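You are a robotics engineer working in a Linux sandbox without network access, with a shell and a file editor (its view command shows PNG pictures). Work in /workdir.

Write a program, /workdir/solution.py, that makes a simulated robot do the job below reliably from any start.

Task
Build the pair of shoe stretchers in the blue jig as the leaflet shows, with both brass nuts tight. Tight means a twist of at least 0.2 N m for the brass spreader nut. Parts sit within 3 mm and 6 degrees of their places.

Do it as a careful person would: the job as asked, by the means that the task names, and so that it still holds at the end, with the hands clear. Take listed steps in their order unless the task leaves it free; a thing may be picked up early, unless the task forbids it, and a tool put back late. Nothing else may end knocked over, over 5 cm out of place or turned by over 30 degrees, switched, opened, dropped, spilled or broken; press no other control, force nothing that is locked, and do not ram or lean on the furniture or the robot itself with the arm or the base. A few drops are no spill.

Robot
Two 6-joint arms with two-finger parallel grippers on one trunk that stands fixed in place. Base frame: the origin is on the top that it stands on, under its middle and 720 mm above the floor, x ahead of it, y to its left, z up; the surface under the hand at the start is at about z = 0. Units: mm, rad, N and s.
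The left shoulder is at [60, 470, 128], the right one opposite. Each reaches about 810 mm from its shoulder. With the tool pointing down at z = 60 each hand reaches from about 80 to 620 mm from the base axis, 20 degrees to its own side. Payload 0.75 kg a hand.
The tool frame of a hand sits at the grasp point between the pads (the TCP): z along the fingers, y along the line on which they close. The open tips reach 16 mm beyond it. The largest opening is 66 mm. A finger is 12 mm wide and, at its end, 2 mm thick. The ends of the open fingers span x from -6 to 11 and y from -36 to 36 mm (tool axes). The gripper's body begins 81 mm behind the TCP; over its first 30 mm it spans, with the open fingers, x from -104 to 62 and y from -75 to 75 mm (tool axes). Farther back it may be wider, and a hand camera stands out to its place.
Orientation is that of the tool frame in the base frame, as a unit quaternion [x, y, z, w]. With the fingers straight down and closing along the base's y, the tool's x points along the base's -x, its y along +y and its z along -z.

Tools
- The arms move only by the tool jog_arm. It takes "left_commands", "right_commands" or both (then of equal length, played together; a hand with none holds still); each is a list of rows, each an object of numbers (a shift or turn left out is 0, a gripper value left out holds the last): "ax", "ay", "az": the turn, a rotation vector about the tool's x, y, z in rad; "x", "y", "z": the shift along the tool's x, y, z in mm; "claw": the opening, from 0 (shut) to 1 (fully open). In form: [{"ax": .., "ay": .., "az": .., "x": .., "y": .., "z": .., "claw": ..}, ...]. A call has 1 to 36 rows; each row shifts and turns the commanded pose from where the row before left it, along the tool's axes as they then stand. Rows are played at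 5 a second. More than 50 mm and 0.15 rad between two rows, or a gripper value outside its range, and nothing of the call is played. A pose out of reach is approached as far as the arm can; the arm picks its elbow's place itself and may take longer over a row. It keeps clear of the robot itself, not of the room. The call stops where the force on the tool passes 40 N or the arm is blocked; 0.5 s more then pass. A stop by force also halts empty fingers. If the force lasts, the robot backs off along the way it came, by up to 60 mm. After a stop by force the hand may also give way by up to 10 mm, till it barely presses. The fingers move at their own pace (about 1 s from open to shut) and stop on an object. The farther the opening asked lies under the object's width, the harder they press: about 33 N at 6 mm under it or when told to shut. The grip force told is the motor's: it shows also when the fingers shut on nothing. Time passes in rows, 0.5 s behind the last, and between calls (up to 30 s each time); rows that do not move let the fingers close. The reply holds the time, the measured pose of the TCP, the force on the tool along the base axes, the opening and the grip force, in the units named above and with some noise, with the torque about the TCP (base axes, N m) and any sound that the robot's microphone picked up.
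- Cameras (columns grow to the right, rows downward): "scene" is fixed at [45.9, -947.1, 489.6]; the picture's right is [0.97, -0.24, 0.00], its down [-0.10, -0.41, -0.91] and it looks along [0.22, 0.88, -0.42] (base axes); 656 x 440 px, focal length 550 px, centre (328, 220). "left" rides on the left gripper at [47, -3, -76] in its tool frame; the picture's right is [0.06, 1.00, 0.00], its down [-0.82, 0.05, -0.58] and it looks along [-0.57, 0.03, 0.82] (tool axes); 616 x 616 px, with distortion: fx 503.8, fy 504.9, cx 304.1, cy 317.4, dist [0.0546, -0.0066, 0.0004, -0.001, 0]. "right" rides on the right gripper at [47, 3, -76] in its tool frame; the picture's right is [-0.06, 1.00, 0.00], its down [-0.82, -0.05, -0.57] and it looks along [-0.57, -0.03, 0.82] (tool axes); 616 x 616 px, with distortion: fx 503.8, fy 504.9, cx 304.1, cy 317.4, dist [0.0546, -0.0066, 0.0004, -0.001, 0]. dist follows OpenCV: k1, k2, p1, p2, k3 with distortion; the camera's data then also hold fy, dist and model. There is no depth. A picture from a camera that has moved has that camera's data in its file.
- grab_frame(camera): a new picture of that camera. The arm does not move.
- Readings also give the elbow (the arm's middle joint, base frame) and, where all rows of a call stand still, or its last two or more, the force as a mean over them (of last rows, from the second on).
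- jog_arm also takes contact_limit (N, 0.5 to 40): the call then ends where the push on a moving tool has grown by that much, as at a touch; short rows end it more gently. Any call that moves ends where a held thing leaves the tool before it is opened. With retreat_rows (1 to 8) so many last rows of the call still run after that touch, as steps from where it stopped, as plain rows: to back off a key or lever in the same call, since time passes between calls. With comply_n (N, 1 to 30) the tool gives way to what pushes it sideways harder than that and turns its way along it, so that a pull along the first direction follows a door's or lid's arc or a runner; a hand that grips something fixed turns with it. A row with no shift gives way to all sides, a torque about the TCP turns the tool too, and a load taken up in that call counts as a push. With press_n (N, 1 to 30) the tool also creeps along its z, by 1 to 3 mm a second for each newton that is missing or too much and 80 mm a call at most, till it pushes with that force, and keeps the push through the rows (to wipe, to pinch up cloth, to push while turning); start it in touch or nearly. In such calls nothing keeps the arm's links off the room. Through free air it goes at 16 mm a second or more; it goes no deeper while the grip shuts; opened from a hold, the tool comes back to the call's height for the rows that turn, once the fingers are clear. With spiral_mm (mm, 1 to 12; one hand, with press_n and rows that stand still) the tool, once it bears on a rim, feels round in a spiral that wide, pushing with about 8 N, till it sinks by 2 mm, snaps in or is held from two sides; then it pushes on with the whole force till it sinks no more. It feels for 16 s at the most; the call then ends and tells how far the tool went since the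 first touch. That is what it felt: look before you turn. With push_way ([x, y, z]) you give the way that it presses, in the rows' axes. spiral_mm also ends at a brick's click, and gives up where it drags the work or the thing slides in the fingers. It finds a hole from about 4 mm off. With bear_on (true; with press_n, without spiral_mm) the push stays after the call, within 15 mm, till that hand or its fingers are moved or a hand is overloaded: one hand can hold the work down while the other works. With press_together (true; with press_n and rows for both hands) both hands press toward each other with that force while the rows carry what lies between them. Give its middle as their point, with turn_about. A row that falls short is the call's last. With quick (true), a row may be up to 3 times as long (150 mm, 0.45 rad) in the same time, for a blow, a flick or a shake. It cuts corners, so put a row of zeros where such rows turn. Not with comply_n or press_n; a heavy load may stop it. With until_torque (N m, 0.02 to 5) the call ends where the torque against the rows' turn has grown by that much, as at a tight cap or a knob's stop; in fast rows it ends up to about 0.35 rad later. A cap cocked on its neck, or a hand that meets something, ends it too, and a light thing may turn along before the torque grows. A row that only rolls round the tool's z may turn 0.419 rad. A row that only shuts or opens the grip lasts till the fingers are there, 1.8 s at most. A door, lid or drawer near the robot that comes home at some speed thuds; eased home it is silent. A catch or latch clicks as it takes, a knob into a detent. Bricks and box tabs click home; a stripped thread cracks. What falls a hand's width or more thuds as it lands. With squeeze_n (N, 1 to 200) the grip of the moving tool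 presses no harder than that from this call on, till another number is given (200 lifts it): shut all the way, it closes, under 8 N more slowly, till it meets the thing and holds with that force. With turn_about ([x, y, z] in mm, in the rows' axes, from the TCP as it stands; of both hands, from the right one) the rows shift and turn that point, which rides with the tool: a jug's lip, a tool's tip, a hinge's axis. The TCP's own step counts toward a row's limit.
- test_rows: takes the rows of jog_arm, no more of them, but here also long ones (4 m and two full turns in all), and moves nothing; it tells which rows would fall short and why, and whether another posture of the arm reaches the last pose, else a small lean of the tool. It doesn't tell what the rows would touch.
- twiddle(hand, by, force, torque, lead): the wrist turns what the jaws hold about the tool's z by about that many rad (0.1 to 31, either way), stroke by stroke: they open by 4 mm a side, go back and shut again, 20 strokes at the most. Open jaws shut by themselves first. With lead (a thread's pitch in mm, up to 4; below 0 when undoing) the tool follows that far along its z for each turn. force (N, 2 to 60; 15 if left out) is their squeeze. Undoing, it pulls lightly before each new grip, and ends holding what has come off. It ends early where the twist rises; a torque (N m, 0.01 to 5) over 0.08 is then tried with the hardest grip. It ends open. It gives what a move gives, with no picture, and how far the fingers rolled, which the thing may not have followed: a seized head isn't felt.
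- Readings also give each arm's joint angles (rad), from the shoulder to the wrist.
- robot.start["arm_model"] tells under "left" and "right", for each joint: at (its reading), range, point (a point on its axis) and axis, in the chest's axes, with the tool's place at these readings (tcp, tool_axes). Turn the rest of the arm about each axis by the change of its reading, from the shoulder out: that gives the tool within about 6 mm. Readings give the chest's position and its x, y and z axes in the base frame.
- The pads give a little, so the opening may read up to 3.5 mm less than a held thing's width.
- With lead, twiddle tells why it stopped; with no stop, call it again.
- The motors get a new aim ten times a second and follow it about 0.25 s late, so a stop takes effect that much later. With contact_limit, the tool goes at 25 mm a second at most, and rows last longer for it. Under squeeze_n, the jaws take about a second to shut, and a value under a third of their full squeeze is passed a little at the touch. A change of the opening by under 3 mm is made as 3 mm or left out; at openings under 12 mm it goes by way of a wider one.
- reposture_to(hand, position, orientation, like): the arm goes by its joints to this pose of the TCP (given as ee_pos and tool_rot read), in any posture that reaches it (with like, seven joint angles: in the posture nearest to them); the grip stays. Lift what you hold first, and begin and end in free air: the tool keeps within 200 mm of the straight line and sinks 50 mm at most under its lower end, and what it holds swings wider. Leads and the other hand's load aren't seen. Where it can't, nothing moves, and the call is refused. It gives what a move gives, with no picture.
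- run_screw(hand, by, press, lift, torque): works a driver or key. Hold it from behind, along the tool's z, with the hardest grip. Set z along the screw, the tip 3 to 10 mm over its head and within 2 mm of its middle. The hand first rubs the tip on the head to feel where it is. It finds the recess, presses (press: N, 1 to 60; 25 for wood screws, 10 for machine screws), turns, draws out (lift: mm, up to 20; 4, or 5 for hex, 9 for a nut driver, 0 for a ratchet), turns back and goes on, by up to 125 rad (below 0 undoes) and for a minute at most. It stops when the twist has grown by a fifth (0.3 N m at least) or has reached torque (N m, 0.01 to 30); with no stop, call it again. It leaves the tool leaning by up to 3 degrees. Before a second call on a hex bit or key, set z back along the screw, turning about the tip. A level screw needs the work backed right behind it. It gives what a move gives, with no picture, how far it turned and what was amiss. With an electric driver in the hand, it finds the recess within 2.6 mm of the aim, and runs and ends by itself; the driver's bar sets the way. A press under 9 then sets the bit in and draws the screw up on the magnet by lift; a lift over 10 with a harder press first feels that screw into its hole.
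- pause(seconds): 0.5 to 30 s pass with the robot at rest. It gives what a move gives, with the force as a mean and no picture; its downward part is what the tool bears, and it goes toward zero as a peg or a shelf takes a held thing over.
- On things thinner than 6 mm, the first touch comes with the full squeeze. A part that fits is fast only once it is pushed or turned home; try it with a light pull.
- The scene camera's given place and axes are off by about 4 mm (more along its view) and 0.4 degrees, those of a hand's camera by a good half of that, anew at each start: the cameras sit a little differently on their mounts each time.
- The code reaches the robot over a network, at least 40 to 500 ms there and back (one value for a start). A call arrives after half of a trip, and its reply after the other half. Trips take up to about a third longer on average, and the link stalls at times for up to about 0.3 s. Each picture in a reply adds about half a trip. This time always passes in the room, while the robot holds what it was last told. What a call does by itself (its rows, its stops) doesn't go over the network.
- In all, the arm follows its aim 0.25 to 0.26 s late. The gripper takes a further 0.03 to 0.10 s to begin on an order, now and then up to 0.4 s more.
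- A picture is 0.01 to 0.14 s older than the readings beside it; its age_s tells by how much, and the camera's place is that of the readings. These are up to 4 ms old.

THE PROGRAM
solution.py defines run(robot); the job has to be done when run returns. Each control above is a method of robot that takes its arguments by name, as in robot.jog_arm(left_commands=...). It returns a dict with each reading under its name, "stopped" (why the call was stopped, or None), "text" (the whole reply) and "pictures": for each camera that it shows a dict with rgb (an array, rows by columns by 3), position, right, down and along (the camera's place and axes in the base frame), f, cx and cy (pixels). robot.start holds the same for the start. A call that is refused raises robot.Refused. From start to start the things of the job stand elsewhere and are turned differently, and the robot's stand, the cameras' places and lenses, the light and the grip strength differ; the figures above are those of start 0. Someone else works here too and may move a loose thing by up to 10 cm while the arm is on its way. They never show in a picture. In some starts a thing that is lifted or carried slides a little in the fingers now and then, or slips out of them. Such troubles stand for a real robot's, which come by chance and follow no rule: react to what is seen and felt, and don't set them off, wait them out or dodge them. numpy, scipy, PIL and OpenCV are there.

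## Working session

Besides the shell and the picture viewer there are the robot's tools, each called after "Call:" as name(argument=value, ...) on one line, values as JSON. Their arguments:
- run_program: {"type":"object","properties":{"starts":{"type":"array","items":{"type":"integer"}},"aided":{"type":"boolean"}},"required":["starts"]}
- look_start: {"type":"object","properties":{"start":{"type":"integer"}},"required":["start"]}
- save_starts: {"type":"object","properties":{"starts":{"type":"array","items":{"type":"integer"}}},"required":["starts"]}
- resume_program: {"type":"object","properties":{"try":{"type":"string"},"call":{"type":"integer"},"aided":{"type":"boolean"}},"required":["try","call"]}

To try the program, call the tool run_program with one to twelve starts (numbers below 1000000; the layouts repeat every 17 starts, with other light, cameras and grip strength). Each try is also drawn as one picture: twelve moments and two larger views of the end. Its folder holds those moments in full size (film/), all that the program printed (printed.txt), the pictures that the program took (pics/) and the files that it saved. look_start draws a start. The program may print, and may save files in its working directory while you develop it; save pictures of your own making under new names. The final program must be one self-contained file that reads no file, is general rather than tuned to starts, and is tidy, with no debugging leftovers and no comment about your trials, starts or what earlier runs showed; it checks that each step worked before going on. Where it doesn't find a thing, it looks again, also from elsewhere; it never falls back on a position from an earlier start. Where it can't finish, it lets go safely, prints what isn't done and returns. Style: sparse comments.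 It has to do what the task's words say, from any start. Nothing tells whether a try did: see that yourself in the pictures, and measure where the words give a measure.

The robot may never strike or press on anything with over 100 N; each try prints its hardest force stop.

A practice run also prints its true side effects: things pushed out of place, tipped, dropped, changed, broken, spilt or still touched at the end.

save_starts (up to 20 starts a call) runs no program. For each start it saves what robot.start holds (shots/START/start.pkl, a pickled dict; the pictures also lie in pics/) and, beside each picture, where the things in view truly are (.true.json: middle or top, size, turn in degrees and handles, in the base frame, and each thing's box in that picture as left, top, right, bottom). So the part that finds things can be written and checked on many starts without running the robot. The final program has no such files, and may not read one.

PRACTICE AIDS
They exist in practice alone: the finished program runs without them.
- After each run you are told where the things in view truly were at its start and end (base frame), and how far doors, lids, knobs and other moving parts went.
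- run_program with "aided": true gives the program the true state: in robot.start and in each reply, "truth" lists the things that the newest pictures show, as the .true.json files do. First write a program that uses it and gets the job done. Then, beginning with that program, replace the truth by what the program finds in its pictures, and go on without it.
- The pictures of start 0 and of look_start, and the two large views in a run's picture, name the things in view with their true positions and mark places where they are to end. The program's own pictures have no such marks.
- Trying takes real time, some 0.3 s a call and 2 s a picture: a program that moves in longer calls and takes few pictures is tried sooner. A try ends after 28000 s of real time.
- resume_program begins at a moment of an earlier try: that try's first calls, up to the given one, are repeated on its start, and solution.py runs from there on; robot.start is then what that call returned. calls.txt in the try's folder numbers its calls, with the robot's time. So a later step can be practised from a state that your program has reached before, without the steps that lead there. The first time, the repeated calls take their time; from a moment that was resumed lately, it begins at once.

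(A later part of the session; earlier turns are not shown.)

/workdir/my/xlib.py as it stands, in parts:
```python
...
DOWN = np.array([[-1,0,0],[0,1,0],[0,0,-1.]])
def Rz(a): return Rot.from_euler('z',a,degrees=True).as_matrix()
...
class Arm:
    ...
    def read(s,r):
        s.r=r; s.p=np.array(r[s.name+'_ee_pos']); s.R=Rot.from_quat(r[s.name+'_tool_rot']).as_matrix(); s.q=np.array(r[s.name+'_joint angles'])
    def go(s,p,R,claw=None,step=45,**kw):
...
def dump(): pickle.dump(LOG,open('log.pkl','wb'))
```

View /workdir/my/a.png

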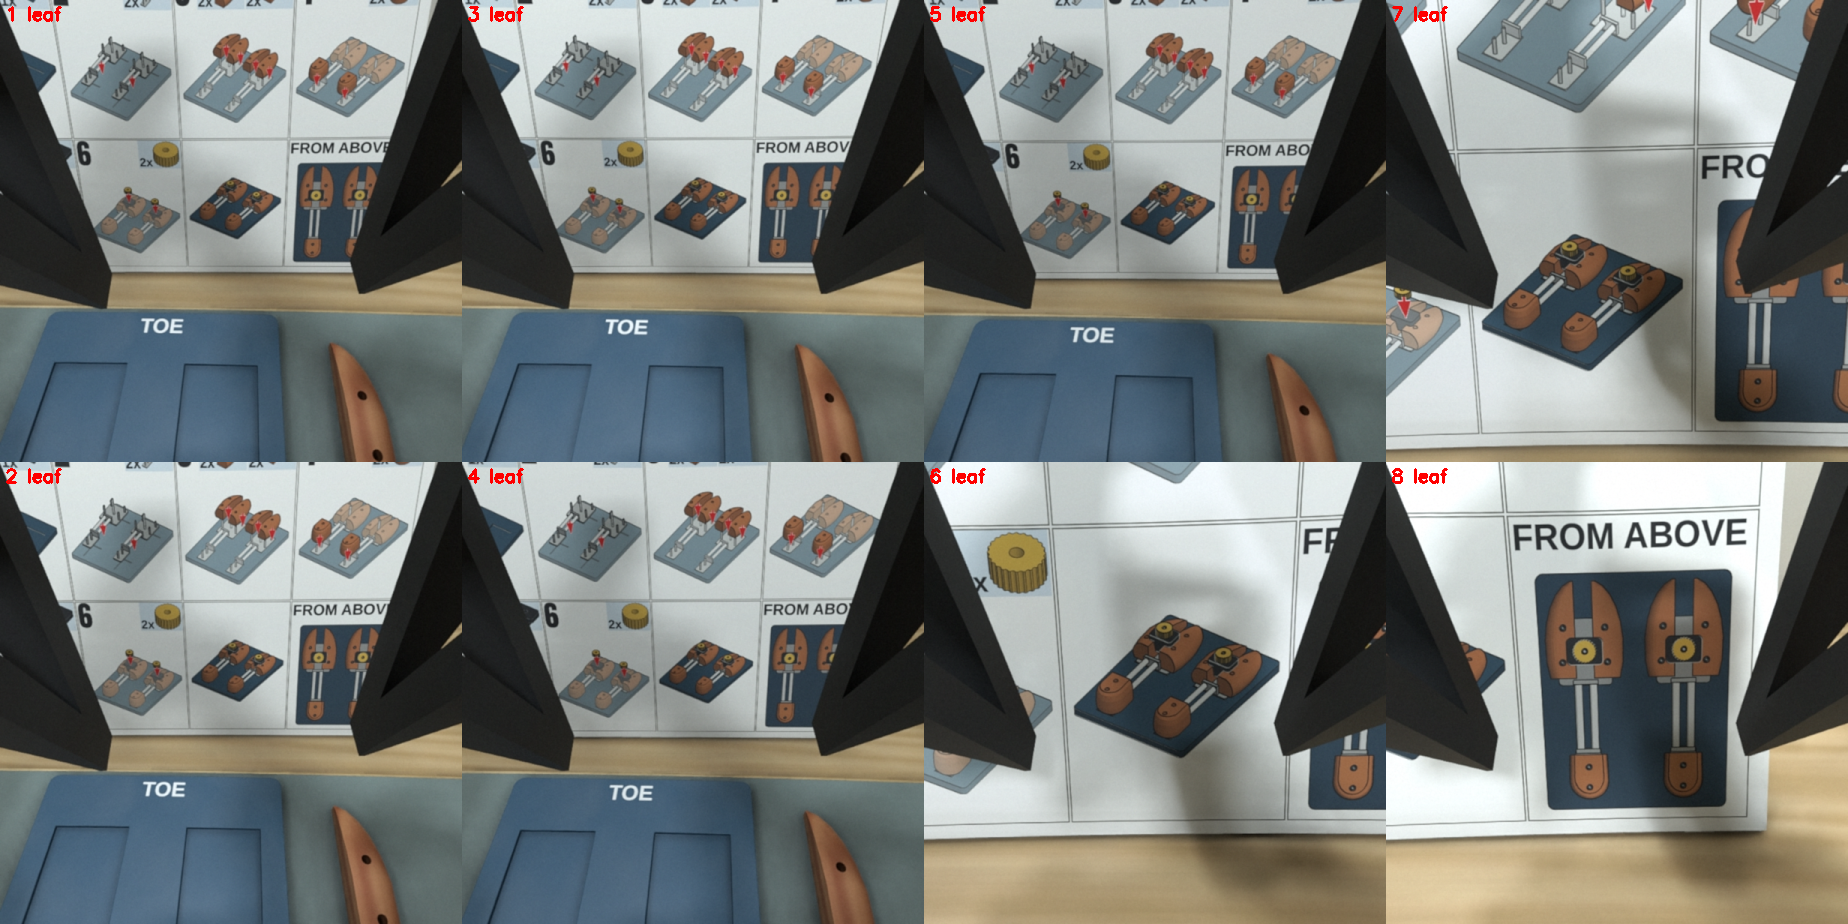

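View /workdir/my/b.png

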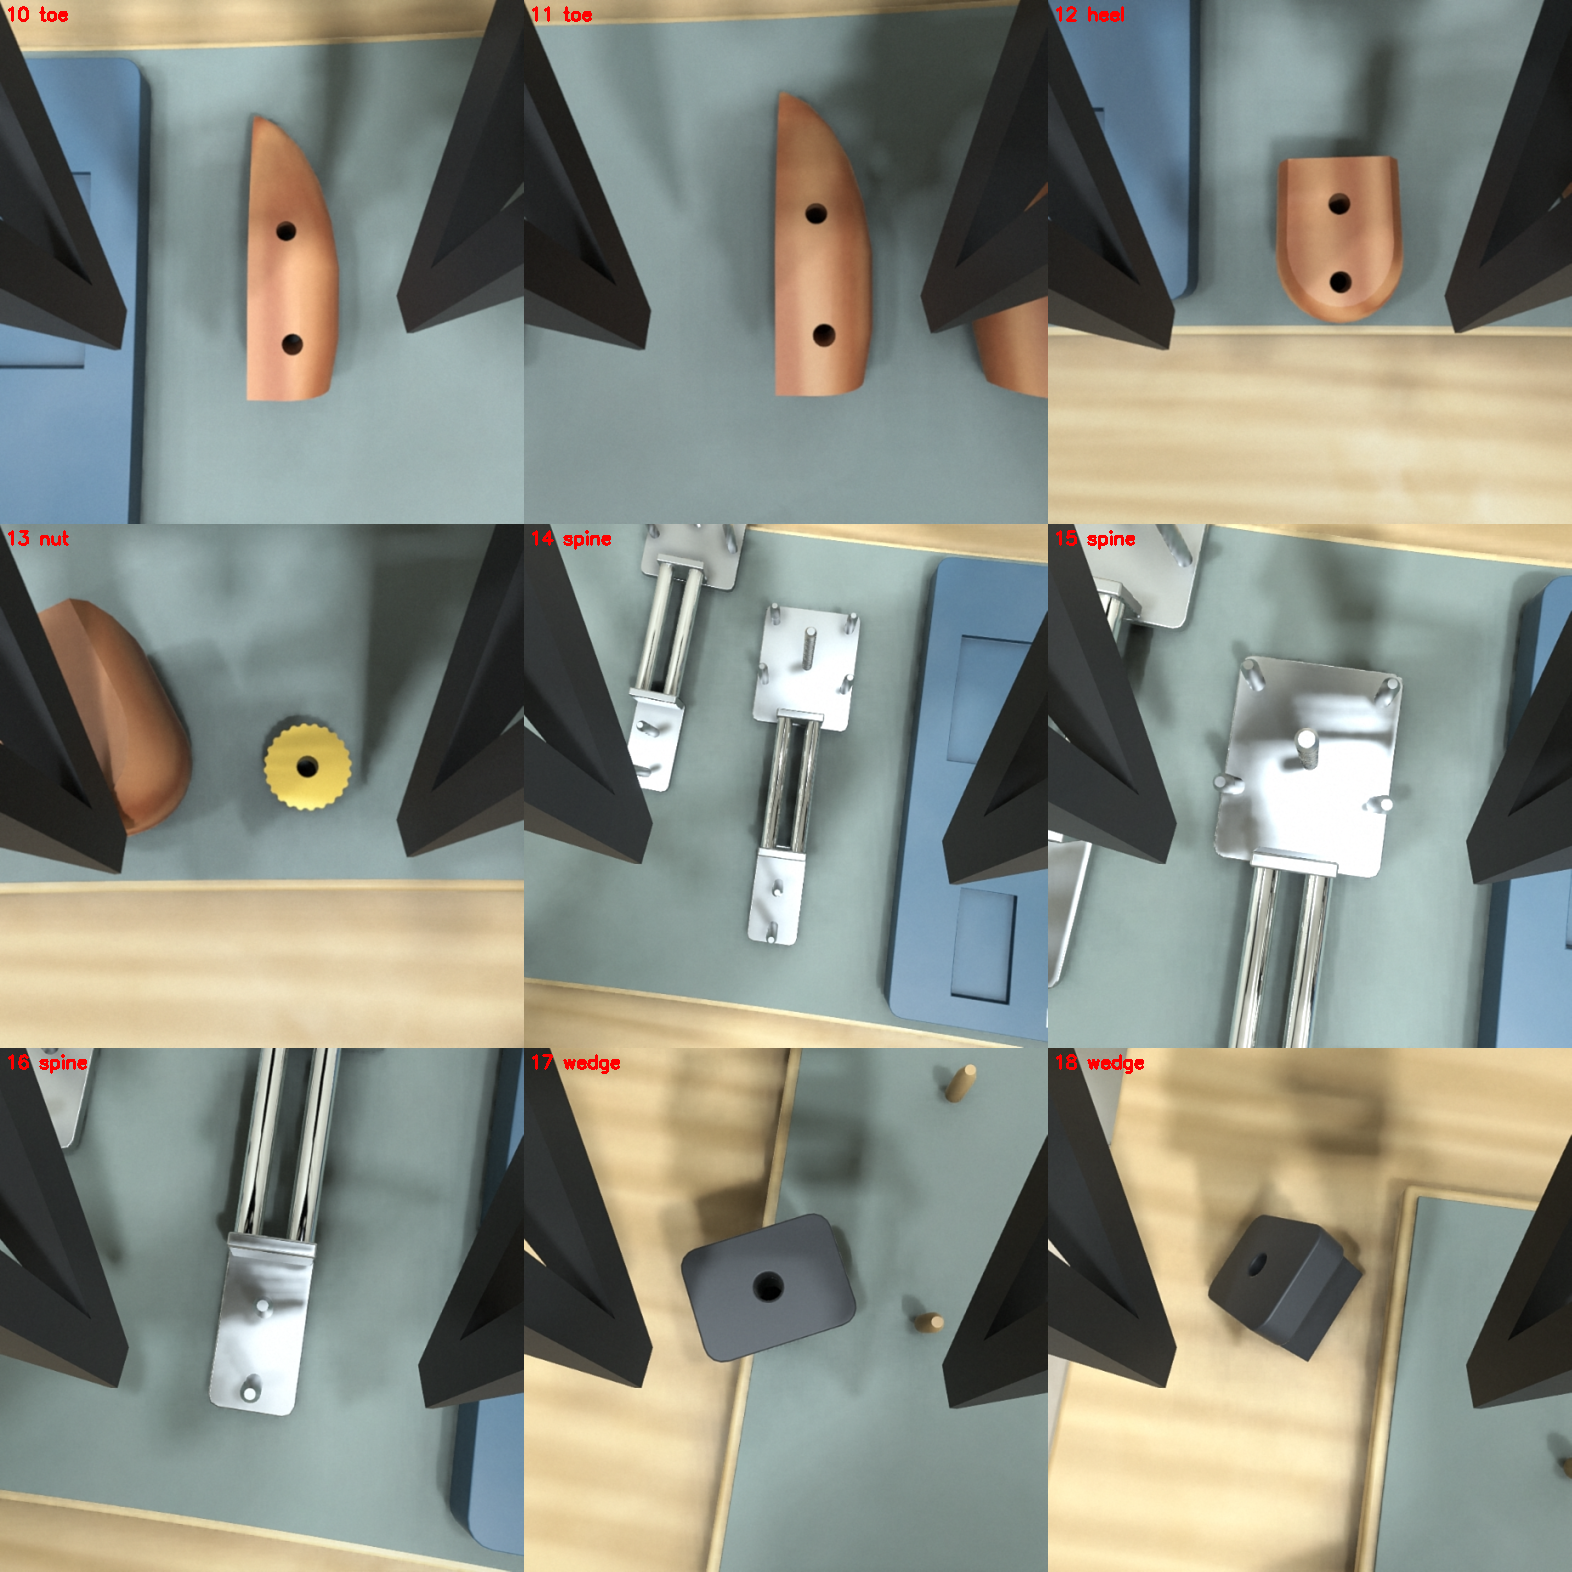

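```bash
cd /workdir; cat > my/kin.py <<'E'
import numpy as np
from scipy.spatial.transform import Rotation as Rot
def rx(a): c,s=np.cos(a),np.sin(a); return np.array([[1,0,0],[0,c,-s],[0,s,c]])
def ry(a): c,s=np.cos(a),np.sin(a); return np.array([[c,0,s],[0,1,0],[-s,0,c]])
def rz(a): c,s=np.cos(a),np.sin(a); return np.array([[c,-s,0],[s,c,0],[0,0,1]])
UP=np.array([59.55,0,300.]); FORE=300.; HAND=199.75
def fk(q,side):
    # side +1 left, -1 right; q 6 joints
    p=np.array([60,470.*side,128]); R=rz(-side*q[0])@ry(q[1]); p=p+R@UP
    R=R@ry(q[2]); p=p+R[:,2]*FORE
    R=R@rz(-side*q[3])@ry(q[4]); p=p+R[:,2]*HAND
    return p,R@rz(-side*q[5])
def ik(p,R,side):
    w=p-R[:,2]*HAND-np.array([60,470.*side,128])
    psi=np.arctan2(w[1],w[0]); r=np.hypot(w[0],w[1]); d=np.hypot(r,w[2]); a=np.linalg.norm(UP); off=np.arctan2(UP[0],UP[2])
    c=(d*d-a*a-FORE**2)/(2*a*FORE); e=np.arccos(np.clip(c,-1,1))
    q2=np.arctan2(r,w[2])-np.arctan2(FORE*np.sin(e),a+FORE*np.cos(e))-off
    q3=e+off
    M=(rz(psi)@ry(q2+q3)).T@R
    a4,a5,a6=Rot.from_matrix(M).as_euler('ZYZ')
    return np.array([-side*psi,q2,q3,-side*a4,a5,-side*a6])
E
python3 - <<'E'
import sys,pickle; sys.path.insert(0,'/workdir/my')
from kin import *
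np.set_printoptions(precision=3,suppress=True,linewidth=160)
for l in pickle.load(open('/workdir/runs/004_start0/log.pkl','rb')):
    s=1 if l['hand']=='left' else -1
    q=np.delete(l['q'],2); p,R=fk(q,s)
    print(l['hand'],p-l['p'],Rot.from_matrix(R@l['R'].T).as_rotvec(),(ik(l['p'],l['R'],s)-q)*1000, (ik(l['cp'],l['cR'],s)-q)*1000)
E
cat > solution.py <<'E'
import sys; sys.path.insert(0,'/workdir/my')
from xlib import *
import kin
def run(robot):
    t0=time.time()
    L=Arm(robot,'left'); R=Arm(robot,'right')
    rec=[]
    def step(tag,A,p,Rm,**kw):
        r=A.go(p,Rm,**kw); rec.append((tag,A.name,A.cp.copy(),A.cR.copy(),A.p.copy(),A.R.copy(),A.q.copy(),r[A.name+'_ft_force'],r[A.name+'_moment']))
    def hold(tag,A,t):
        r=robot.pause(seconds=t); A.read(r); rec.append((tag,A.name,A.cp.copy(),A.cR.copy(),A.p.copy(),A.R.copy(),A.q.copy(),r[A.name+'_ft_force'],r[A.name+'_moment']))
    p=np.array([400,-60,100.])
    step('go',R,p,DOWN); hold('hold',R,0.5); hold('hold',R,2)
    for ax in range(3):
        for d in [2]*6+[-2]*10+[2]*4:
            p=p.copy(); p[ax]+=d; step('ax%d'%ax,R,p,DOWN)
    y=0
    for d in [0.4]*6+[-0.4]*8:
        y+=d; step('yaw',R,p,Rz(y)@DOWN)
    pickle.dump(rec,open('rec.pkl','wb'))
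    print('real',t0,time.time())
E
```

```text
right [-0.283  0.029 -0.52 ] [0.    0.004 0.003] [ 0.93   2.106 -5.816 -4.235  1.835  1.301] [ 0.93   2.106 -5.816 -4.235  1.835  1.301]
right [-0.118 -0.347 -0.226] [-0.001  0.001  0.001] [ 0.337  4.212 -9.06  -0.543  3.065  1.209] [ 0.337  4.212 -9.06  -0.543  3.065  1.209]
right [-0.15  -0.091  0.261] [-0.001 -0.     0.002] [-0.272 -3.308  7.571  0.694 -4.575  3.031] [-0.272 -3.308  7.571  0.694 -4.575  3.031]
right [ 0.129 -0.137 -0.557] [-0.     0.003  0.   ] [ 1.357 -2.677  3.396 -2.78  -2.709  0.523] [ 1.357 -2.677  3.396 -2.78  -2.709  0.523]
right [0.301 0.053 0.028] [ 0.002 -0.     0.001] [  0.945  18.034 -36.047  -2.855  19.813  -1.489] [  0.945  18.034 -36.047  -2.855  19.813  -1.489]
right [ 0.201 -0.032 -0.231] [0.001 0.002 0.001] [ 1.224  0.244 -1.209 -2.66   0.841  1.002] [ 1.224  0.244 -1.209 -2.66   0.841  1.002]
right [-0.68   0.428 -0.197] [0.    0.001 0.001] [-0.926  0.672 -1.701 -1.117  0.102 -0.048] [ -6.291  30.769 -76.367  -7.041  35.869 -12.357]
right [-0.528  0.628  0.208] [-0.002  0.001  0.003] [ -1.424 -15.032  30.844   0.55  -17.264   5.532] [ -1.424 -15.032  30.844   0.55  -17.264   5.532]
right [0.224 0.134 0.046] [0.002 0.001 0.001] [ 0.834 -0.37   0.925 -2.315  0.463  1.697] [ -1.902 -22.059   8.709  -1.106  -1.6    -0.399]
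right [-0.185 -0.018 -0.251] [-0.001  0.001  0.001] [-0.082  0.286 -1.775 -0.568  0.176  0.362] [-0.082  0.286 -1.775 -0.568  0.176  0.362]
right [ 0.005 -0.1    0.203] [-0. -0. -0.] [ 0.12   0.469 -0.108  0.139 -0.278 -0.159] [-9.924  5.791  3.254 -5.485  4.717 -6.789]
right [0.065 0.038 0.168] [ 0.001 -0.001  0.   ] [ 0.054  1.038 -0.628 -0.134  1.152  0.743] [-14.03   -8.116 -14.102 -14.679  13.073  -5.963]
right [-0.041 -0.12   0.171] [0.001 0.001 0.   ] [ 0.651  0.658 -0.641 -0.963 -0.138  1.192] [ -8.216 -20.385   7.828   2.686   7.21    5.551]
right [-0.482 -0.373 -0.172] [-0.002  0.001  0.003] [-1.051 -0.299 -0.889  1.833 -0.831  0.632] [-18.718 -12.396   2.328 -13.851  10.884  -1.392]
left [ 0.323  0.164 -0.321] [-0.001  0.002  0.002] [ 1.845 -0.712 -0.608 -2.126  0.531 -0.363] [ 12.207  15.323 -19.842   6.783   6.959  15.015]
left [ 0.128 -0.042  0.18 ] [ 0.  0. -0.] [-0.024 -0.898  2.088  0.139 -1.814 -0.296] [ -4.066  10.649 -14.801  -5.128   1.329  -0.938]
left [-0.523 -0.117 -0.159] [-0.001  0.001 -0.001] [-0.831  0.288 -1.322 -0.811  0.7    1.175] [ 4.09  -9.199 -2.08   2.689  4.583 15.922]
left [-0.058 -0.124 -0.087] [-0.     0.001 -0.002] [-0.674 -0.835  0.507  0.315 -0.81   1.168] [ -3.071  -1.349  -7.569 -15.589  11.359   7.016]
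left [-0.199  0.171  0.258] [ 0.001 -0.001 -0.001] [-0.387  1.453 -1.388  1.575  0.557 -0.03 ] [ -6.581   5.343 -16.512 -17.632   7.903   3.177]
```

Call:
run_program(starts=[1,2,3,4])

```text
start 1: the program ran to its end; ended at 73 s after 77 calls; force stops 0; side effects: none; picture: runs/005_start1/film.png
truly, at the start (base frame, mm): stretcher spine middle [343.0, 175.0, 39.0], turned -90.0 degrees; cedar toe half middle [407.0, -233.0, 27.0], turned -90.0 degrees; cedar toe half middle [407.0, -166.0, 27.0], turned -90.0 degrees; cedar heel block middle [185.0, -264.0, 28.0], turned 166.0 degrees; spreader wedge middle [314.0, 379.0, 24.0], turned -40.0 degrees; stretcher spine middle [343.0, 270.0, 39.0], turned -90.0 degrees; cedar toe half middle [386.0, -463.0, 17.0], turned 95.0 degrees; cedar toe half middle [407.0, -301.0, 27.0], turned -90.0 degrees; cedar heel block middle [290.0, -202.0, 32.0], turned 19.0 degrees; spreader wedge middle [494.0, 231.0, 24.0], turned 175.0 degrees; brass spreader nut middle [218.0, 417.0, 17.0], turned -35.0 degrees; brass spreader nut middle [203.0, -394.0, 17.0], turned -147.0 degrees; stretcher jig middle [348.0, 0.0, 18.0], turned -90.0 degrees; stretcher board middle [348.0, 0.0, 11.0], turned -90.0 degrees; leaflet middle [625.0, -32.0, 133.0], turned -91.0 degrees
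truly, at the end (base frame, mm): stretcher spine middle [343.0, 175.0, 39.0], turned -90.0 degrees; cedar toe half middle [407.0, -233.0, 27.0], turned -90.0 degrees; cedar toe half middle [407.0, -166.0, 27.0], turned -90.0 degrees; cedar heel block middle [185.0, -264.0, 28.0], turned 166.0 degrees; spreader wedge middle [314.0, 379.0, 24.0], turned -40.0 degrees; stretcher spine middle [343.0, 270.0, 39.0], turned -90.0 degrees; cedar toe half middle [386.0, -463.0, 17.0], turned 95.0 degrees; cedar toe half middle [407.0, -301.0, 27.0], turned -90.0 degrees; cedar heel block middle [290.0, -202.0, 32.0], turned 19.0 degrees; spreader wedge middle [494.0, 231.0, 24.0], turned 175.0 degrees; brass spreader nut middle [218.0, 417.0, 17.0], turned -35.0 degrees; brass spreader nut middle [203.0, -394.0, 17.0], turned -147.0 degrees; stretcher jig middle [348.0, 0.0, 18.0], turned -90.0 degrees; stretcher board middle [348.0, 0.0, 11.0], turned -90.0 degrees; leaflet middle [625.0, -32.0, 133.0], turned -91.0 degrees
 100.] err [2.5 0.5 3.1] [-0.11 -0.46 -0.11] None F [1.5, 2.6, 2.3] w 65.9 0.72 52.6
right go [400. -60.  98.] err [2.6 0.4 2.7] [-0.11 -0.46 -0.11] None F [1.7, 2.6, 3.7] w 65.9 0.77 53.6
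right go [400. -60.  96.] err [2.8 0.6 3.8] [ 0.   -0.57 -0.11] None F [2.0, 1.5, 4.1] w 65.9 0.92 54.5
right go [400. -60.  94.] err [2.9 0.8 4.6] [ 0.11 -0.69 -0.11] None F [1.1, 1.0, 3.0] w 65.9 1.58 55.4
right go [400. -60.  92.] err [2.9 0.7 5.2] [ 0.11 -0.69 -0.11] None F [1.0, 1.2, 3.6] w 65.9 0.87 56.3
right go [400. -60.  94.] err [2.7 0.5 2.9] [ 0.   -0.57 -0.11] None F [-1.0, -2.5, 0.6] w 65.9 0.92 57.2
right go [400. -60.  96.] err [ 1.9 -0.3  0.9] [-0.34 -0.34 -0.11] None F [-4.4, -7.1, 0.3] w 65.9 0.92 58.0
right go [400. -60.  98.] err [ 1.3 -0.9 -1.3] [-0.57 -0.23 -0.11] None F [-5.1, -7.0, -1.5] w 65.9 0.9 58.9
right go [400. -60. 100.] err [ 0.9 -1.5 -2.5] [-0.69 -0.11 -0.11] None F [-7.3, -9.4, -2.3] w 65.9 0.84 59.8
right go [400. -60. 100.] err [ 0.5 -1.1 -2.4] [-0.57  0.11 -0.29] None F [-4.1, -4.4, -1.6] w 65.9 1.75 60.8
right go [400. -60. 100.] err [ 0.8 -1.2 -0.9] [-0.69 -0.   -0.46] None F [-8.8, -10.8, -2.2] w 65.9 0.92 61.8
right go [400. -60. 100.] err [ 1.   0.  -0.8] [-0.34 -0.12 -0.17] None F [3.0, 3.6, 2.2] w 65.9 0.92 62.6
right go [400. -60. 100.] err [ 1.4  0.1 -0.9] [-0.34 -0.23 -0.45] None F [0.1, 0.5, 0.2] w 65.9 0.8 63.5
right go [400. -60. 100.] err [ 1.  -0.9 -0.9] [-0.57 -0.01 -0.05] None F [-4.6, -5.3, -1.2] w 65.9 0.86 64.4
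right go [400. -60. 100.] err [ 0.9 -1.  -0.8] [-0.57 -0.01 -0.45] None F [-6.6, -7.3, -1.8] w 65.9 0.85 65.3
right go [400. -60. 100.] err [ 0.9 -0.9 -0.8] [-0.57 -0.01 -0.05] None F [-6.5, -7.4, -1.4] w 65.9 1.46 66.2
right go [400. -60. 100.] err [ 1.   0.4 -1.2] [-0.23 -0.12  0.35] None F [2.7, 3.9, 1.8] w 65.9 0.9 67.1
right go [400. -60. 100.] err [ 0.8 -0.6 -1.6] [-0.46  0.11  0.4 ] None F [-4.6, -7.2, -1.3] w 65.9 0.81 68.0
right go [400. -60. 100.] err [ 0.6 -0.8 -1.5] [-0.57  0.11  0.8 ] None F [-6.1, -8.0, -2.1] w 65.9 0.79 68.9
right go [400. -60. 100.] err [ 0.9 -1.1 -0.5] [-0.69 -0.    0.29] None F [-8.4, -10.6, -2.6] w 65.9 0.78 69.8
right go [400. -60. 100.] err [ 1.   0.1 -0.8] [-0.34 -0.11  0.57] None F [3.0, 3.7, 2.0] w 65.9 0.87 70.7
right go [400. -60. 100.] err [ 1.5  0.  -0.9] [-0.34 -0.23  0.17] None F [0.9, 1.8, 1.0] w 65.9 1.42 71.5
right go [400. -60. 100.] err [ 1.7  0.1 -1. ] [-0.35 -0.23  0.46] None F [2.6, 3.4, 1.3] w 65.9 0.65 72.4
real 1798164788.5314207 1798164867.5648232

start 2: the program ran to its end; ended at 63 s after 77 calls; force stops 0; side effects: none; picture: runs/005_start2/film.png
truly, at the start (base frame, mm): stretcher spine middle [343.0, 175.0, 39.0], turned -90.0 degrees; cedar toe half middle [407.0, -233.0, 27.0], turned -90.0 degrees; cedar toe half middle [407.0, -166.0, 27.0], turned -90.0 degrees; cedar heel block middle [209.0, -397.0, 32.0], turned -81.0 degrees; spreader wedge middle [392.0, 360.0, 24.0], turned 21.0 degrees; stretcher spine middle [343.0, 270.0, 39.0], turned -90.0 degrees; cedar toe half middle [407.0, -368.0, 27.0], turned -90.0 degrees; cedar toe half middle [373.0, -468.0, 17.0], turned -80.0 degrees; cedar heel block middle [208.0, -183.0, 32.0], turned 83.0 degrees; spreader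 wedge middle [509.0, 349.0, 14.0], turned 6.0 degrees; brass spreader nut middle [204.0, 236.0, 17.0], turned -39.0 degrees; brass spreader nut middle [250.0, -238.0, 17.0], turned -157.0 degrees; stretcher jig middle [348.0, 0.0, 18.0], turned -90.0 degrees; stretcher board middle [348.0, 0.0, 11.0], turned -90.0 degrees; leaflet middle [624.0, 28.0, 133.0], turned -93.0 degrees
truly, at the end (base frame, mm): stretcher spine middle [343.0, 175.0, 39.0], turned -90.0 degrees; cedar toe half middle [407.0, -233.0, 27.0], turned -90.0 degrees; cedar toe half middle [407.0, -166.0, 27.0], turned -90.0 degrees; cedar heel block middle [209.0, -397.0, 32.0], turned -81.0 degrees; spreader wedge middle [392.0, 360.0, 24.0], turned 21.0 degrees; stretcher spine middle [343.0, 270.0, 39.0], turned -90.0 degrees; cedar toe half middle [407.0, -368.0, 27.0], turned -90.0 degrees; cedar toe half middle [373.0, -468.0, 17.0], turned -80.0 degrees; cedar heel block middle [208.0, -183.0, 32.0], turned 83.0 degrees; spreader wedge middle [509.0, 349.0, 14.0], turned 6.0 degrees; brass spreader nut middle [204.0, 236.0, 17.0], turned -39.0 degrees; brass spreader nut middle [250.0, -238.0, 17.0], turned -157.0 degrees; stretcher jig middle [348.0, 0.0, 18.0], turned -90.0 degrees; stretcher board middle [348.0, 0.0, 11.0], turned -90.0 degrees; leaflet middle [624.0, 28.0, 133.0], turned -93.0 degrees
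r [3.1 0.3 4.9] [ 0.11 -0.23  0.  ] None F [-0.4, -0.9, 2.1] w 66.0 0.93 45.5
right go [400. -60.  98.] err [2.6 0.3 3.8] [ 0.11 -0.23  0.  ] None F [3.3, 3.5, 3.8] w 66.0 0.88 46.3
right go [400. -60.  96.] err [3.4 0.8 5. ] [ 0.34 -0.34  0.  ] None F [1.4, 3.2, 3.4] w 66.0 0.96 47.1
right go [400. -60.  94.] err [3.1 0.8 4.8] [ 0.34 -0.34  0.  ] None F [2.6, 2.4, 3.9] w 66.0 0.92 47.9
right go [400. -60.  92.] err [3.1 0.4 4.5] [ 0.23 -0.34  0.  ] None F [3.2, 2.8, 3.5] w 66.0 0.83 48.6
right go [400. -60.  94.] err [3.  0.3 2.1] [ 0.23 -0.23  0.  ] None F [3.0, 1.8, 2.6] w 66.0 1.48 49.4
right go [400. -60.  96.] err [ 2.1 -0.1  0.2] [ 0.   -0.11  0.  ] None F [-0.5, 0.4, 1.2] w 66.0 0.78 50.2
right go [400. -60.  98.] err [ 0.7 -1.9 -1.5] [-0.46  0.34  0.  ] None F [-8.8, -10.7, -2.5] w 66.0 0.8 51.0
right go [400. -60. 100.] err [ 0.6 -1.8 -2.6] [-0.46  0.34  0.  ] None F [-7.8, -10.2, -3.0] w 66.0 0.83 51.8
right go [400. -60. 100.] err [ 0.3 -1.4 -2.4] [-0.46  0.46 -0.4 ] None F [-6.6, -8.3, -2.3] w 66.0 0.76 52.5
right go [400. -60. 100.] err [ 0.3 -1.3 -2.4] [-0.46  0.46 -0.8 ] None F [-5.4, -7.4, -2.1] w 66.0 0.76 53.3
right go [400. -60. 100.] err [ 1.3 -0.5 -2.5] [-0.12  0.23 -0.63] None F [-1.6, -3.5, -1.4] w 66.0 0.88 54.2
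right go [400. -60. 100.] err [ 0.5 -2.1 -2.3] [-0.58  0.34 -0.45] None F [-8.9, -11.2, -3.4] w 66.0 1.24 55.0
right go [400. -60. 100.] err [ 1.  -0.3 -2.4] [-0.23  0.23 -0.28] None F [-3.2, -3.4, -1.9] w 66.0 0.85 55.7
right go [400. -60. 100.] err [ 1.3 -0.5 -2.3] [-0.35  0.11 -0.68] None F [1.1, 0.1, -0.3] w 66.0 0.8 56.5
right go [400. -60. 100.] err [ 1.2 -0.6 -2.3] [-0.35  0.22 -0.28] None F [-2.5, -3.5, -1.8] w 66.0 0.82 57.3
right go [400. -60. 100.] err [ 1.2  0.1 -2.3] [-0.12  0.23  0.12] None F [3.9, 3.5, 1.3] w 66.0 0.83 58.1
right go [400. -60. 100.] err [ 1.6 -0.4 -2.3] [-0.23 -0.    0.06] None F [0.8, -0.6, -0.6] w 66.0 0.58 58.8
right go [400. -60. 100.] err [ 1.5 -0.1 -2.3] [-0.11 -0.    0.35] None F [3.1, 3.0, 0.9] w 66.0 0.62 59.6
right go [400. -60. 100.] err [ 0.4 -1.1 -1.3] [-0.34  0.34  0.4 ] None F [-9.0, -11.2, -3.2] w 66.0 1.54 60.4
right go [400. -60. 100.] err [ 0.3 -0.6 -1.2] [-0.34  0.34  0.11] None F [-0.9, -2.7, -0.2] w 66.0 0.83 61.2
right go [400. -60. 100.] err [ 0.4 -0.6 -1.1] [-0.34  0.34  0.51] None F [-1.6, -2.0, -0.3] w 66.0 0.76 61.9
right go [400. -60. 100.] err [ 0.8 -0.8 -1.1] [-0.34  0.35  0.34] None F [-4.0, -6.4, -2.3] w 66.0 0.76 62.7
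real 1798164788.18263 1798164859.5427558

start 3: the program ran to its end; ended at 71 s after 77 calls; force stops 0; side effects: none; picture: runs/005_start3/film.png
truly, at the start (base frame, mm): stretcher spine middle [343.0, 175.0, 39.0], turned -90.0 degrees; cedar toe half middle [407.0, -233.0, 27.0], turned -90.0 degrees; cedar toe half middle [407.0, -166.0, 27.0], turned -90.0 degrees; cedar heel block middle [283.0, -435.0, 27.0], turned 59.0 degrees; spreader wedge middle [492.0, 321.0, 24.0], turned 127.0 degrees; stretcher spine middle [343.0, 270.0, 39.0], turned -90.0 degrees; cedar toe half middle [407.0, -368.0, 27.0], turned -90.0 degrees; cedar toe half middle [407.0, -301.0, 27.0], turned -90.0 degrees; cedar heel block middle [237.0, -197.0, 32.0], turned 165.0 degrees; spreader wedge middle [337.0, 394.0, 24.0], turned -135.0 degrees; brass spreader nut middle [268.0, 330.0, 17.0], turned -90.0 degrees; brass spreader nut middle [152.0, -24.0, 6.0], turned -71.0 degrees; stretcher jig middle [348.0, 0.0, 18.0], turned -90.0 degrees; stretcher board middle [348.0, 0.0, 11.0], turned -90.0 degrees; leaflet middle [636.0, -34.0, 133.0], turned -91.0 degrees
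truly, at the end (base frame, mm): stretcher spine middle [343.0, 175.0, 39.0], turned -90.0 degrees; cedar toe half middle [407.0, -233.0, 27.0], turned -90.0 degrees; cedar toe half middle [407.0, -166.0, 27.0], turned -90.0 degrees; cedar heel block middle [283.0, -435.0, 27.0], turned 59.0 degrees; spreader wedge middle [492.0, 321.0, 24.0], turned 127.0 degrees; stretcher spine middle [343.0, 270.0, 39.0], turned -90.0 degrees; cedar toe half middle [407.0, -368.0, 27.0], turned -90.0 degrees; cedar toe half middle [407.0, -301.0, 27.0], turned -90.0 degrees; cedar heel block middle [237.0, -197.0, 32.0], turned 165.0 degrees; spreader wedge middle [337.0, 394.0, 24.0], turned -135.0 degrees; brass spreader nut middle [268.0, 330.0, 17.0], turned -90.0 degrees; brass spreader nut middle [152.0, -24.0, 6.0], turned -71.0 degrees; stretcher jig middle [348.0, 0.0, 18.0], turned -90.0 degrees; stretcher board middle [348.0, 0.0, 11.0], turned -90.0 degrees; leaflet middle [636.0, -34.0, 133.0], turned -91.0 degrees
 0.4 5.3] [ 0.23 -0.34 -0.11] None F [2.2, 1.9, 3.6] w 66.0 0.87 51.5
right go [400. -60.  98.] err [3.9 0.6 5.9] [ 0.23 -0.34 -0.11] None F [2.4, 1.8, 3.8] w 66.0 1.15 52.6
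right go [400. -60.  96.] err [ 3.3 -0.1  4.5] [ 0.11 -0.23 -0.11] None F [2.3, 1.9, 3.5] w 66.0 0.83 53.5
right go [400. -60.  94.] err [3.1 0.  5.1] [ 0.23 -0.23 -0.11] None F [1.2, 2.0, 3.4] w 66.0 1.47 54.4
right go [400. -60.  92.] err [3.1 0.2 5.4] [ 0.11 -0.34 -0.11] None F [2.3, 1.5, 4.9] w 66.0 0.88 55.2
right go [400. -60.  94.] err [3.  0.1 3.1] [ 0.23 -0.34 -0.11] None F [-1.1, -0.9, 2.1] w 66.0 0.96 56.1
right go [400. -60.  96.] err [ 2.1 -1.2  0.9] [-0.23 -0.11 -0.11] None F [-4.4, -5.5, -0.3] w 66.0 0.94 57.0
right go [400. -60.  98.] err [ 1.3 -2.  -1. ] [-0.46  0.23 -0.11] None F [-6.6, -9.4, -2.0] w 66.0 1.01 57.9
right go [400. -60. 100.] err [ 1.  -2.3 -1.9] [-0.57  0.34 -0.11] None F [-8.7, -11.1, -3.6] w 66.0 0.62 58.8
right go [400. -60. 100.] err [ 2.  -1.1 -2.3] [-0.23 -0.   -0.4 ] None F [2.7, 2.5, 0.9] w 66.0 1.4 59.6
right go [400. -60. 100.] err [ 2.2 -0.8 -2.3] [-0.11 -0.   -0.8 ] None F [3.0, 4.0, 2.1] w 66.0 0.93 60.5
right go [400. -60. 100.] err [ 2.2 -1.6 -2.2] [-0.46 -0.   -0.74] None F [-7.4, -7.1, -3.0] w 66.0 0.85 61.4
right go [400. -60. 100.] err [ 1.8 -1.3 -2.1] [-0.35  0.11 -0.68] None F [-3.5, -4.7, -0.9] w 66.0 0.84 62.2
right go [400. -60. 100.] err [ 2.1 -1.7 -2.1] [-0.46 -0.01 -0.74] None F [-4.3, -6.9, -2.3] w 66.0 0.88 63.1
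right go [400. -60. 100.] err [ 1.8 -1.4 -2.1] [-0.46  0.1  -0.57] None F [-3.4, -6.0, -0.5] w 66.0 0.83 64.0
right go [400. -60. 100.] err [ 1.3 -1.2 -2.2] [-0.35  0.11 -0.17] None F [-3.1, -4.3, -0.3] w 66.0 1.43 64.8
right go [400. -60. 100.] err [ 1.2 -1.1 -2.2] [-0.35  0.22  0.23] None F [-3.0, -3.3, -0.4] w 66.0 0.96 65.7
right go [400. -60. 100.] err [ 1.6 -1.5 -0.2] [-0.46  0.11  0.18] None F [-9.5, -11.8, -2.9] w 66.0 0.98 66.6
right go [400. -60. 100.] err [ 1.3 -1.1 -0.2] [-0.46  0.11  0.35] None F [-1.1, -1.7, -0.1] w 66.0 0.98 67.4
right go [400. -60. 100.] err [ 1.2 -0.5 -0.3] [-0.34  0.23  0.06] None F [-1.2, -2.5, 0.6] w 66.0 0.72 68.3
right go [400. -60. 100.] err [ 1.7 -0.9 -0.3] [-0.34 -0.    0.23] None F [-2.5, -4.4, 1.1] w 66.0 0.62 69.2
right go [400. -60. 100.] err [ 1.5 -0.5 -0.4] [-0.34  0.12  0.4 ] None F [-1.4, -1.9, 0.1] w 66.0 1.34 70.1
right go [400. -60. 100.] err [ 2.  -0.9 -0.4] [-0.34 -0.11 -0.12] None F [-1.9, -2.0, -0.8] w 66.0 0.75 71.1
real 1798164789.5438848 1798164868.7506678

start 4: the program ran to its end; ended at 62 s after 77 calls; force stops 0; side effects: none; picture: runs/005_start4/film.png
truly, at the start (base frame, mm): stretcher spine middle [343.0, 175.0, 39.0], turned -90.0 degrees; cedar toe half middle [407.0, -233.0, 27.0], turned -90.0 degrees; cedar toe half middle [407.0, -166.0, 27.0], turned -90.0 degrees; cedar heel block middle [239.0, -157.0, 32.0], turned 39.0 degrees; spreader wedge middle [410.0, 334.0, 24.0], turned 17.0 degrees; stretcher spine middle [343.0, 270.0, 39.0], turned -90.0 degrees; cedar toe half middle [457.0, -454.0, 22.0], turned 158.0 degrees; cedar toe half middle [407.0, -301.0, 27.0], turned -90.0 degrees; cedar heel block middle [198.0, -273.0, 32.0], turned -118.0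 degrees; spreader wedge middle [517.0, 379.0, 13.0], turned -10.0 degrees; brass spreader nut middle [74.0, 136.0, 6.0], turned -35.0 degrees; brass spreader nut middle [211.0, -395.0, 17.0], turned 26.0 degrees; stretcher jig middle [348.0, 0.0, 18.0], turned -90.0 degrees; stretcher board middle [348.0, 0.0, 11.0], turned -90.0 degrees; leaflet middle [621.0, 44.0, 133.0], turned -89.0 degrees
truly, at the end (base frame, mm): stretcher spine middle [343.0, 175.0, 39.0], turned -90.0 degrees; cedar toe half middle [407.0, -233.0, 27.0], turned -90.0 degrees; cedar toe half middle [407.0, -166.0, 27.0], turned -90.0 degrees; cedar heel block middle [239.0, -157.0, 32.0], turned 39.0 degrees; spreader wedge middle [410.0, 334.0, 24.0], turned 17.0 degrees; stretcher spine middle [343.0, 270.0, 39.0], turned -90.0 degrees; cedar toe half middle [407.0, -301.0, 27.0], turned -90.0 degrees; cedar heel block middle [198.0, -273.0, 32.0], turned -118.0 degrees; spreader wedge middle [517.0, 379.0, 13.0], turned -10.0 degrees; brass spreader nut middle [74.0, 136.0, 6.0], turned -35.0 degrees; brass spreader nut middle [211.0, -395.0, 17.0], turned 26.0 degrees; stretcher jig middle [348.0, 0.0, 18.0], turned -90.0 degrees; stretcher board middle [348.0, 0.0, 11.0], turned -90.0 degrees; leaflet middle [621.0, 44.0, 133.0], turned -89.0 degrees
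00. -60. 100.] err [2.1 0.6 3.8] [ 0.46 -0.23  0.  ] None F [2.8, 2.7, 3.3] w 65.9 0.65 45.1
right go [400. -60.  98.] err [2.1 0.6 3.8] [ 0.46 -0.23  0.  ] None F [3.8, 3.0, 3.2] w 65.9 0.67 45.9
right go [400. -60.  96.] err [1.9 0.4 3.6] [ 0.46 -0.23  0.  ] None F [2.4, 2.6, 3.5] w 65.9 0.74 46.7
right go [400. -60.  94.] err [1.8 0.3 5.1] [ 0.46 -0.11  0.  ] None F [-1.1, -1.6, 2.8] w 65.9 0.82 47.5
right go [400. -60.  92.] err [2.2 1.1 6.4] [ 0.57 -0.34  0.  ] None F [1.2, 2.2, 2.9] w 65.9 0.88 48.2
right go [400. -60.  94.] err [2.1 0.9 4.2] [ 0.57 -0.23  0.  ] None F [-0.6, -0.5, 1.9] w 65.9 1.17 49.0
right go [400. -60.  96.] err [1.4 0.2 2.1] [ 0.46 -0.11  0.  ] None F [-3.8, -4.8, 0.6] w 65.9 0.77 49.7
right go [400. -60.  98.] err [ 0.9 -0.4  0. ] [0.23 0.11 0.  ] None F [-6.3, -8.1, -1.5] w 65.9 0.77 50.5
right go [400. -60. 100.] err [ 0.6 -1.1  0.1] [0.   0.23 0.  ] None F [-8.7, -12.0, -2.7] w 65.9 0.85 51.3
right go [400. -60. 100.] err [ 0.6 -1.   0.2] [-0.    0.23 -0.29] None F [-6.4, -7.1, -0.5] w 65.9 0.74 52.0
right go [400. -60. 100.] err [ 0.6 -0.9  0.2] [-0.    0.23 -0.69] None F [-5.7, -7.6, -0.2] w 65.9 0.75 52.8
right go [400. -60. 100.] err [ 0.9 -0.2  0.3] [ 0.23  0.12 -0.63] None F [0.4, 0.4, 1.6] w 65.9 0.72 53.6
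right go [400. -60. 100.] err [1.3 0.3 0.3] [ 0.34  0.   -0.34] None F [1.1, 0.1, 1.7] w 65.9 1.47 54.3
right go [400. -60. 100.] err [ 0.3 -1.   0.2] [-0.12  0.34 -0.17] None F [-6.8, -7.9, -1.2] w 65.9 0.78 55.1
right go [400. -60. 100.] err [ 0.3 -1.   0.2] [-0.12  0.34 -0.57] None F [-5.1, -7.0, -0.7] w 65.9 0.81 55.9
right go [400. -60. 100.] err [ 0.4 -0.9  0.2] [-0.12  0.34 -0.17] None F [-5.0, -6.8, -1.7] w 65.9 0.83 56.6
right go [400. -60. 100.] err [ 0.2 -1.   0.3] [-0.12  0.34  0.23] None F [-8.1, -9.8, -2.8] w 65.9 0.53 57.4
right go [400. -60. 100.] err [ 0.1 -1.1  0.3] [-0.23  0.34  0.29] None F [-8.6, -9.7, -2.3] w 65.9 0.67 58.2
right go [400. -60. 100.] err [ 0.  -1.2  0.4] [-0.23  0.46  0.35] None F [-5.5, -7.5, -0.5] w 65.9 0.74 58.9
right go [400. -60. 100.] err [-0.1 -1.3  0.4] [-0.23  0.34  0.4 ] None F [-7.8, -9.9, -1.7] w 65.9 1.47 59.8
right go [400. -60. 100.] err [ 0.8 -0.5  0.4] [-0.    0.23  0.23] None F [-7.4, -9.9, -1.4] w 65.9 0.77 60.5
right go [400. -60. 100.] err [ 1.  -0.1  0.3] [0.11 0.11 0.4 ] None F [1.6, 1.8, 1.8] w 65.9 0.72 61.3
right go [400. -60. 100.] err [1.5 0.4 0.2] [ 0.23 -0.    0.11] None F [0.4, 1.2, 2.1] w 65.9 0.84 62.1
real 1798164791.7567785 1798164860.5117376
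```

```bash
cd /workdir; cat > my/fric.py <<'E'
import sys,pickle; sys.path.insert(0,'/workdir/my')
from kin import *
from PIL import Image, ImageDraw
np.set_printoptions(precision=1,suppress=True,linewidth=160)
import cv2
W=np.full((1200,1500,3),255,np.uint8)
for k,run in enumerate(['005_start1','005_start2']):
    rec=pickle.load(open(f'/workdir/runs/{run}/rec.pkl','rb'))
    qc=np.array([ik(r[2],r[3],-1) for r in rec]); qa=np.array([np.delete(r[6],2) for r in rec])
    for j in range(6):
        y0=100+j*200; x0=k*750
        for a,c in ((qc,(255,0,0)),(qa,(0,0,255))):
            pts=np.c_[x0+10+np.arange(len(a))*9.5,y0-(a[:,j]-qc[0,j])*1000*(1.2 if j in(1,2,4) else 3)].astype(np.int32)
            cv2.polylines(W,[pts],False,c,1,cv2.LINE_AA)
            for p in pts: cv2.circle(W,tuple(int(v) for v in p),2,c,-1)
        cv2.putText(W,f'j{j+1}',(x0+5,y0-70),0,.6,(0,0,0))
    e=(qa-qc)*1000; print(e.min(0),e.max(0))
    print([r[4] for r in rec[:3]])
cv2.imwrite('/workdir/my/a.png',W)
E
python3 my/fric.py
```

```text
[ -6.6  -3.1 -23.9  -7.    2.3 -12.5] [ 9.5 31.2  4.2 -3.  13.4 11.2]
[array([401.1, -63. , 100.8]), array([402.2, -62.1, 101.1]), array([402.3, -61.8, 101.2])]
[ -6.6  -3.8 -27.6  -2.   -0.6 -11.4] [ 7.6 33.2  3.8  3.  16.8  9.5]
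[array([397.3, -61.1, 101. ]), array([397.9, -60.6, 101.7]), array([398.2, -60.4, 101.8])]
```

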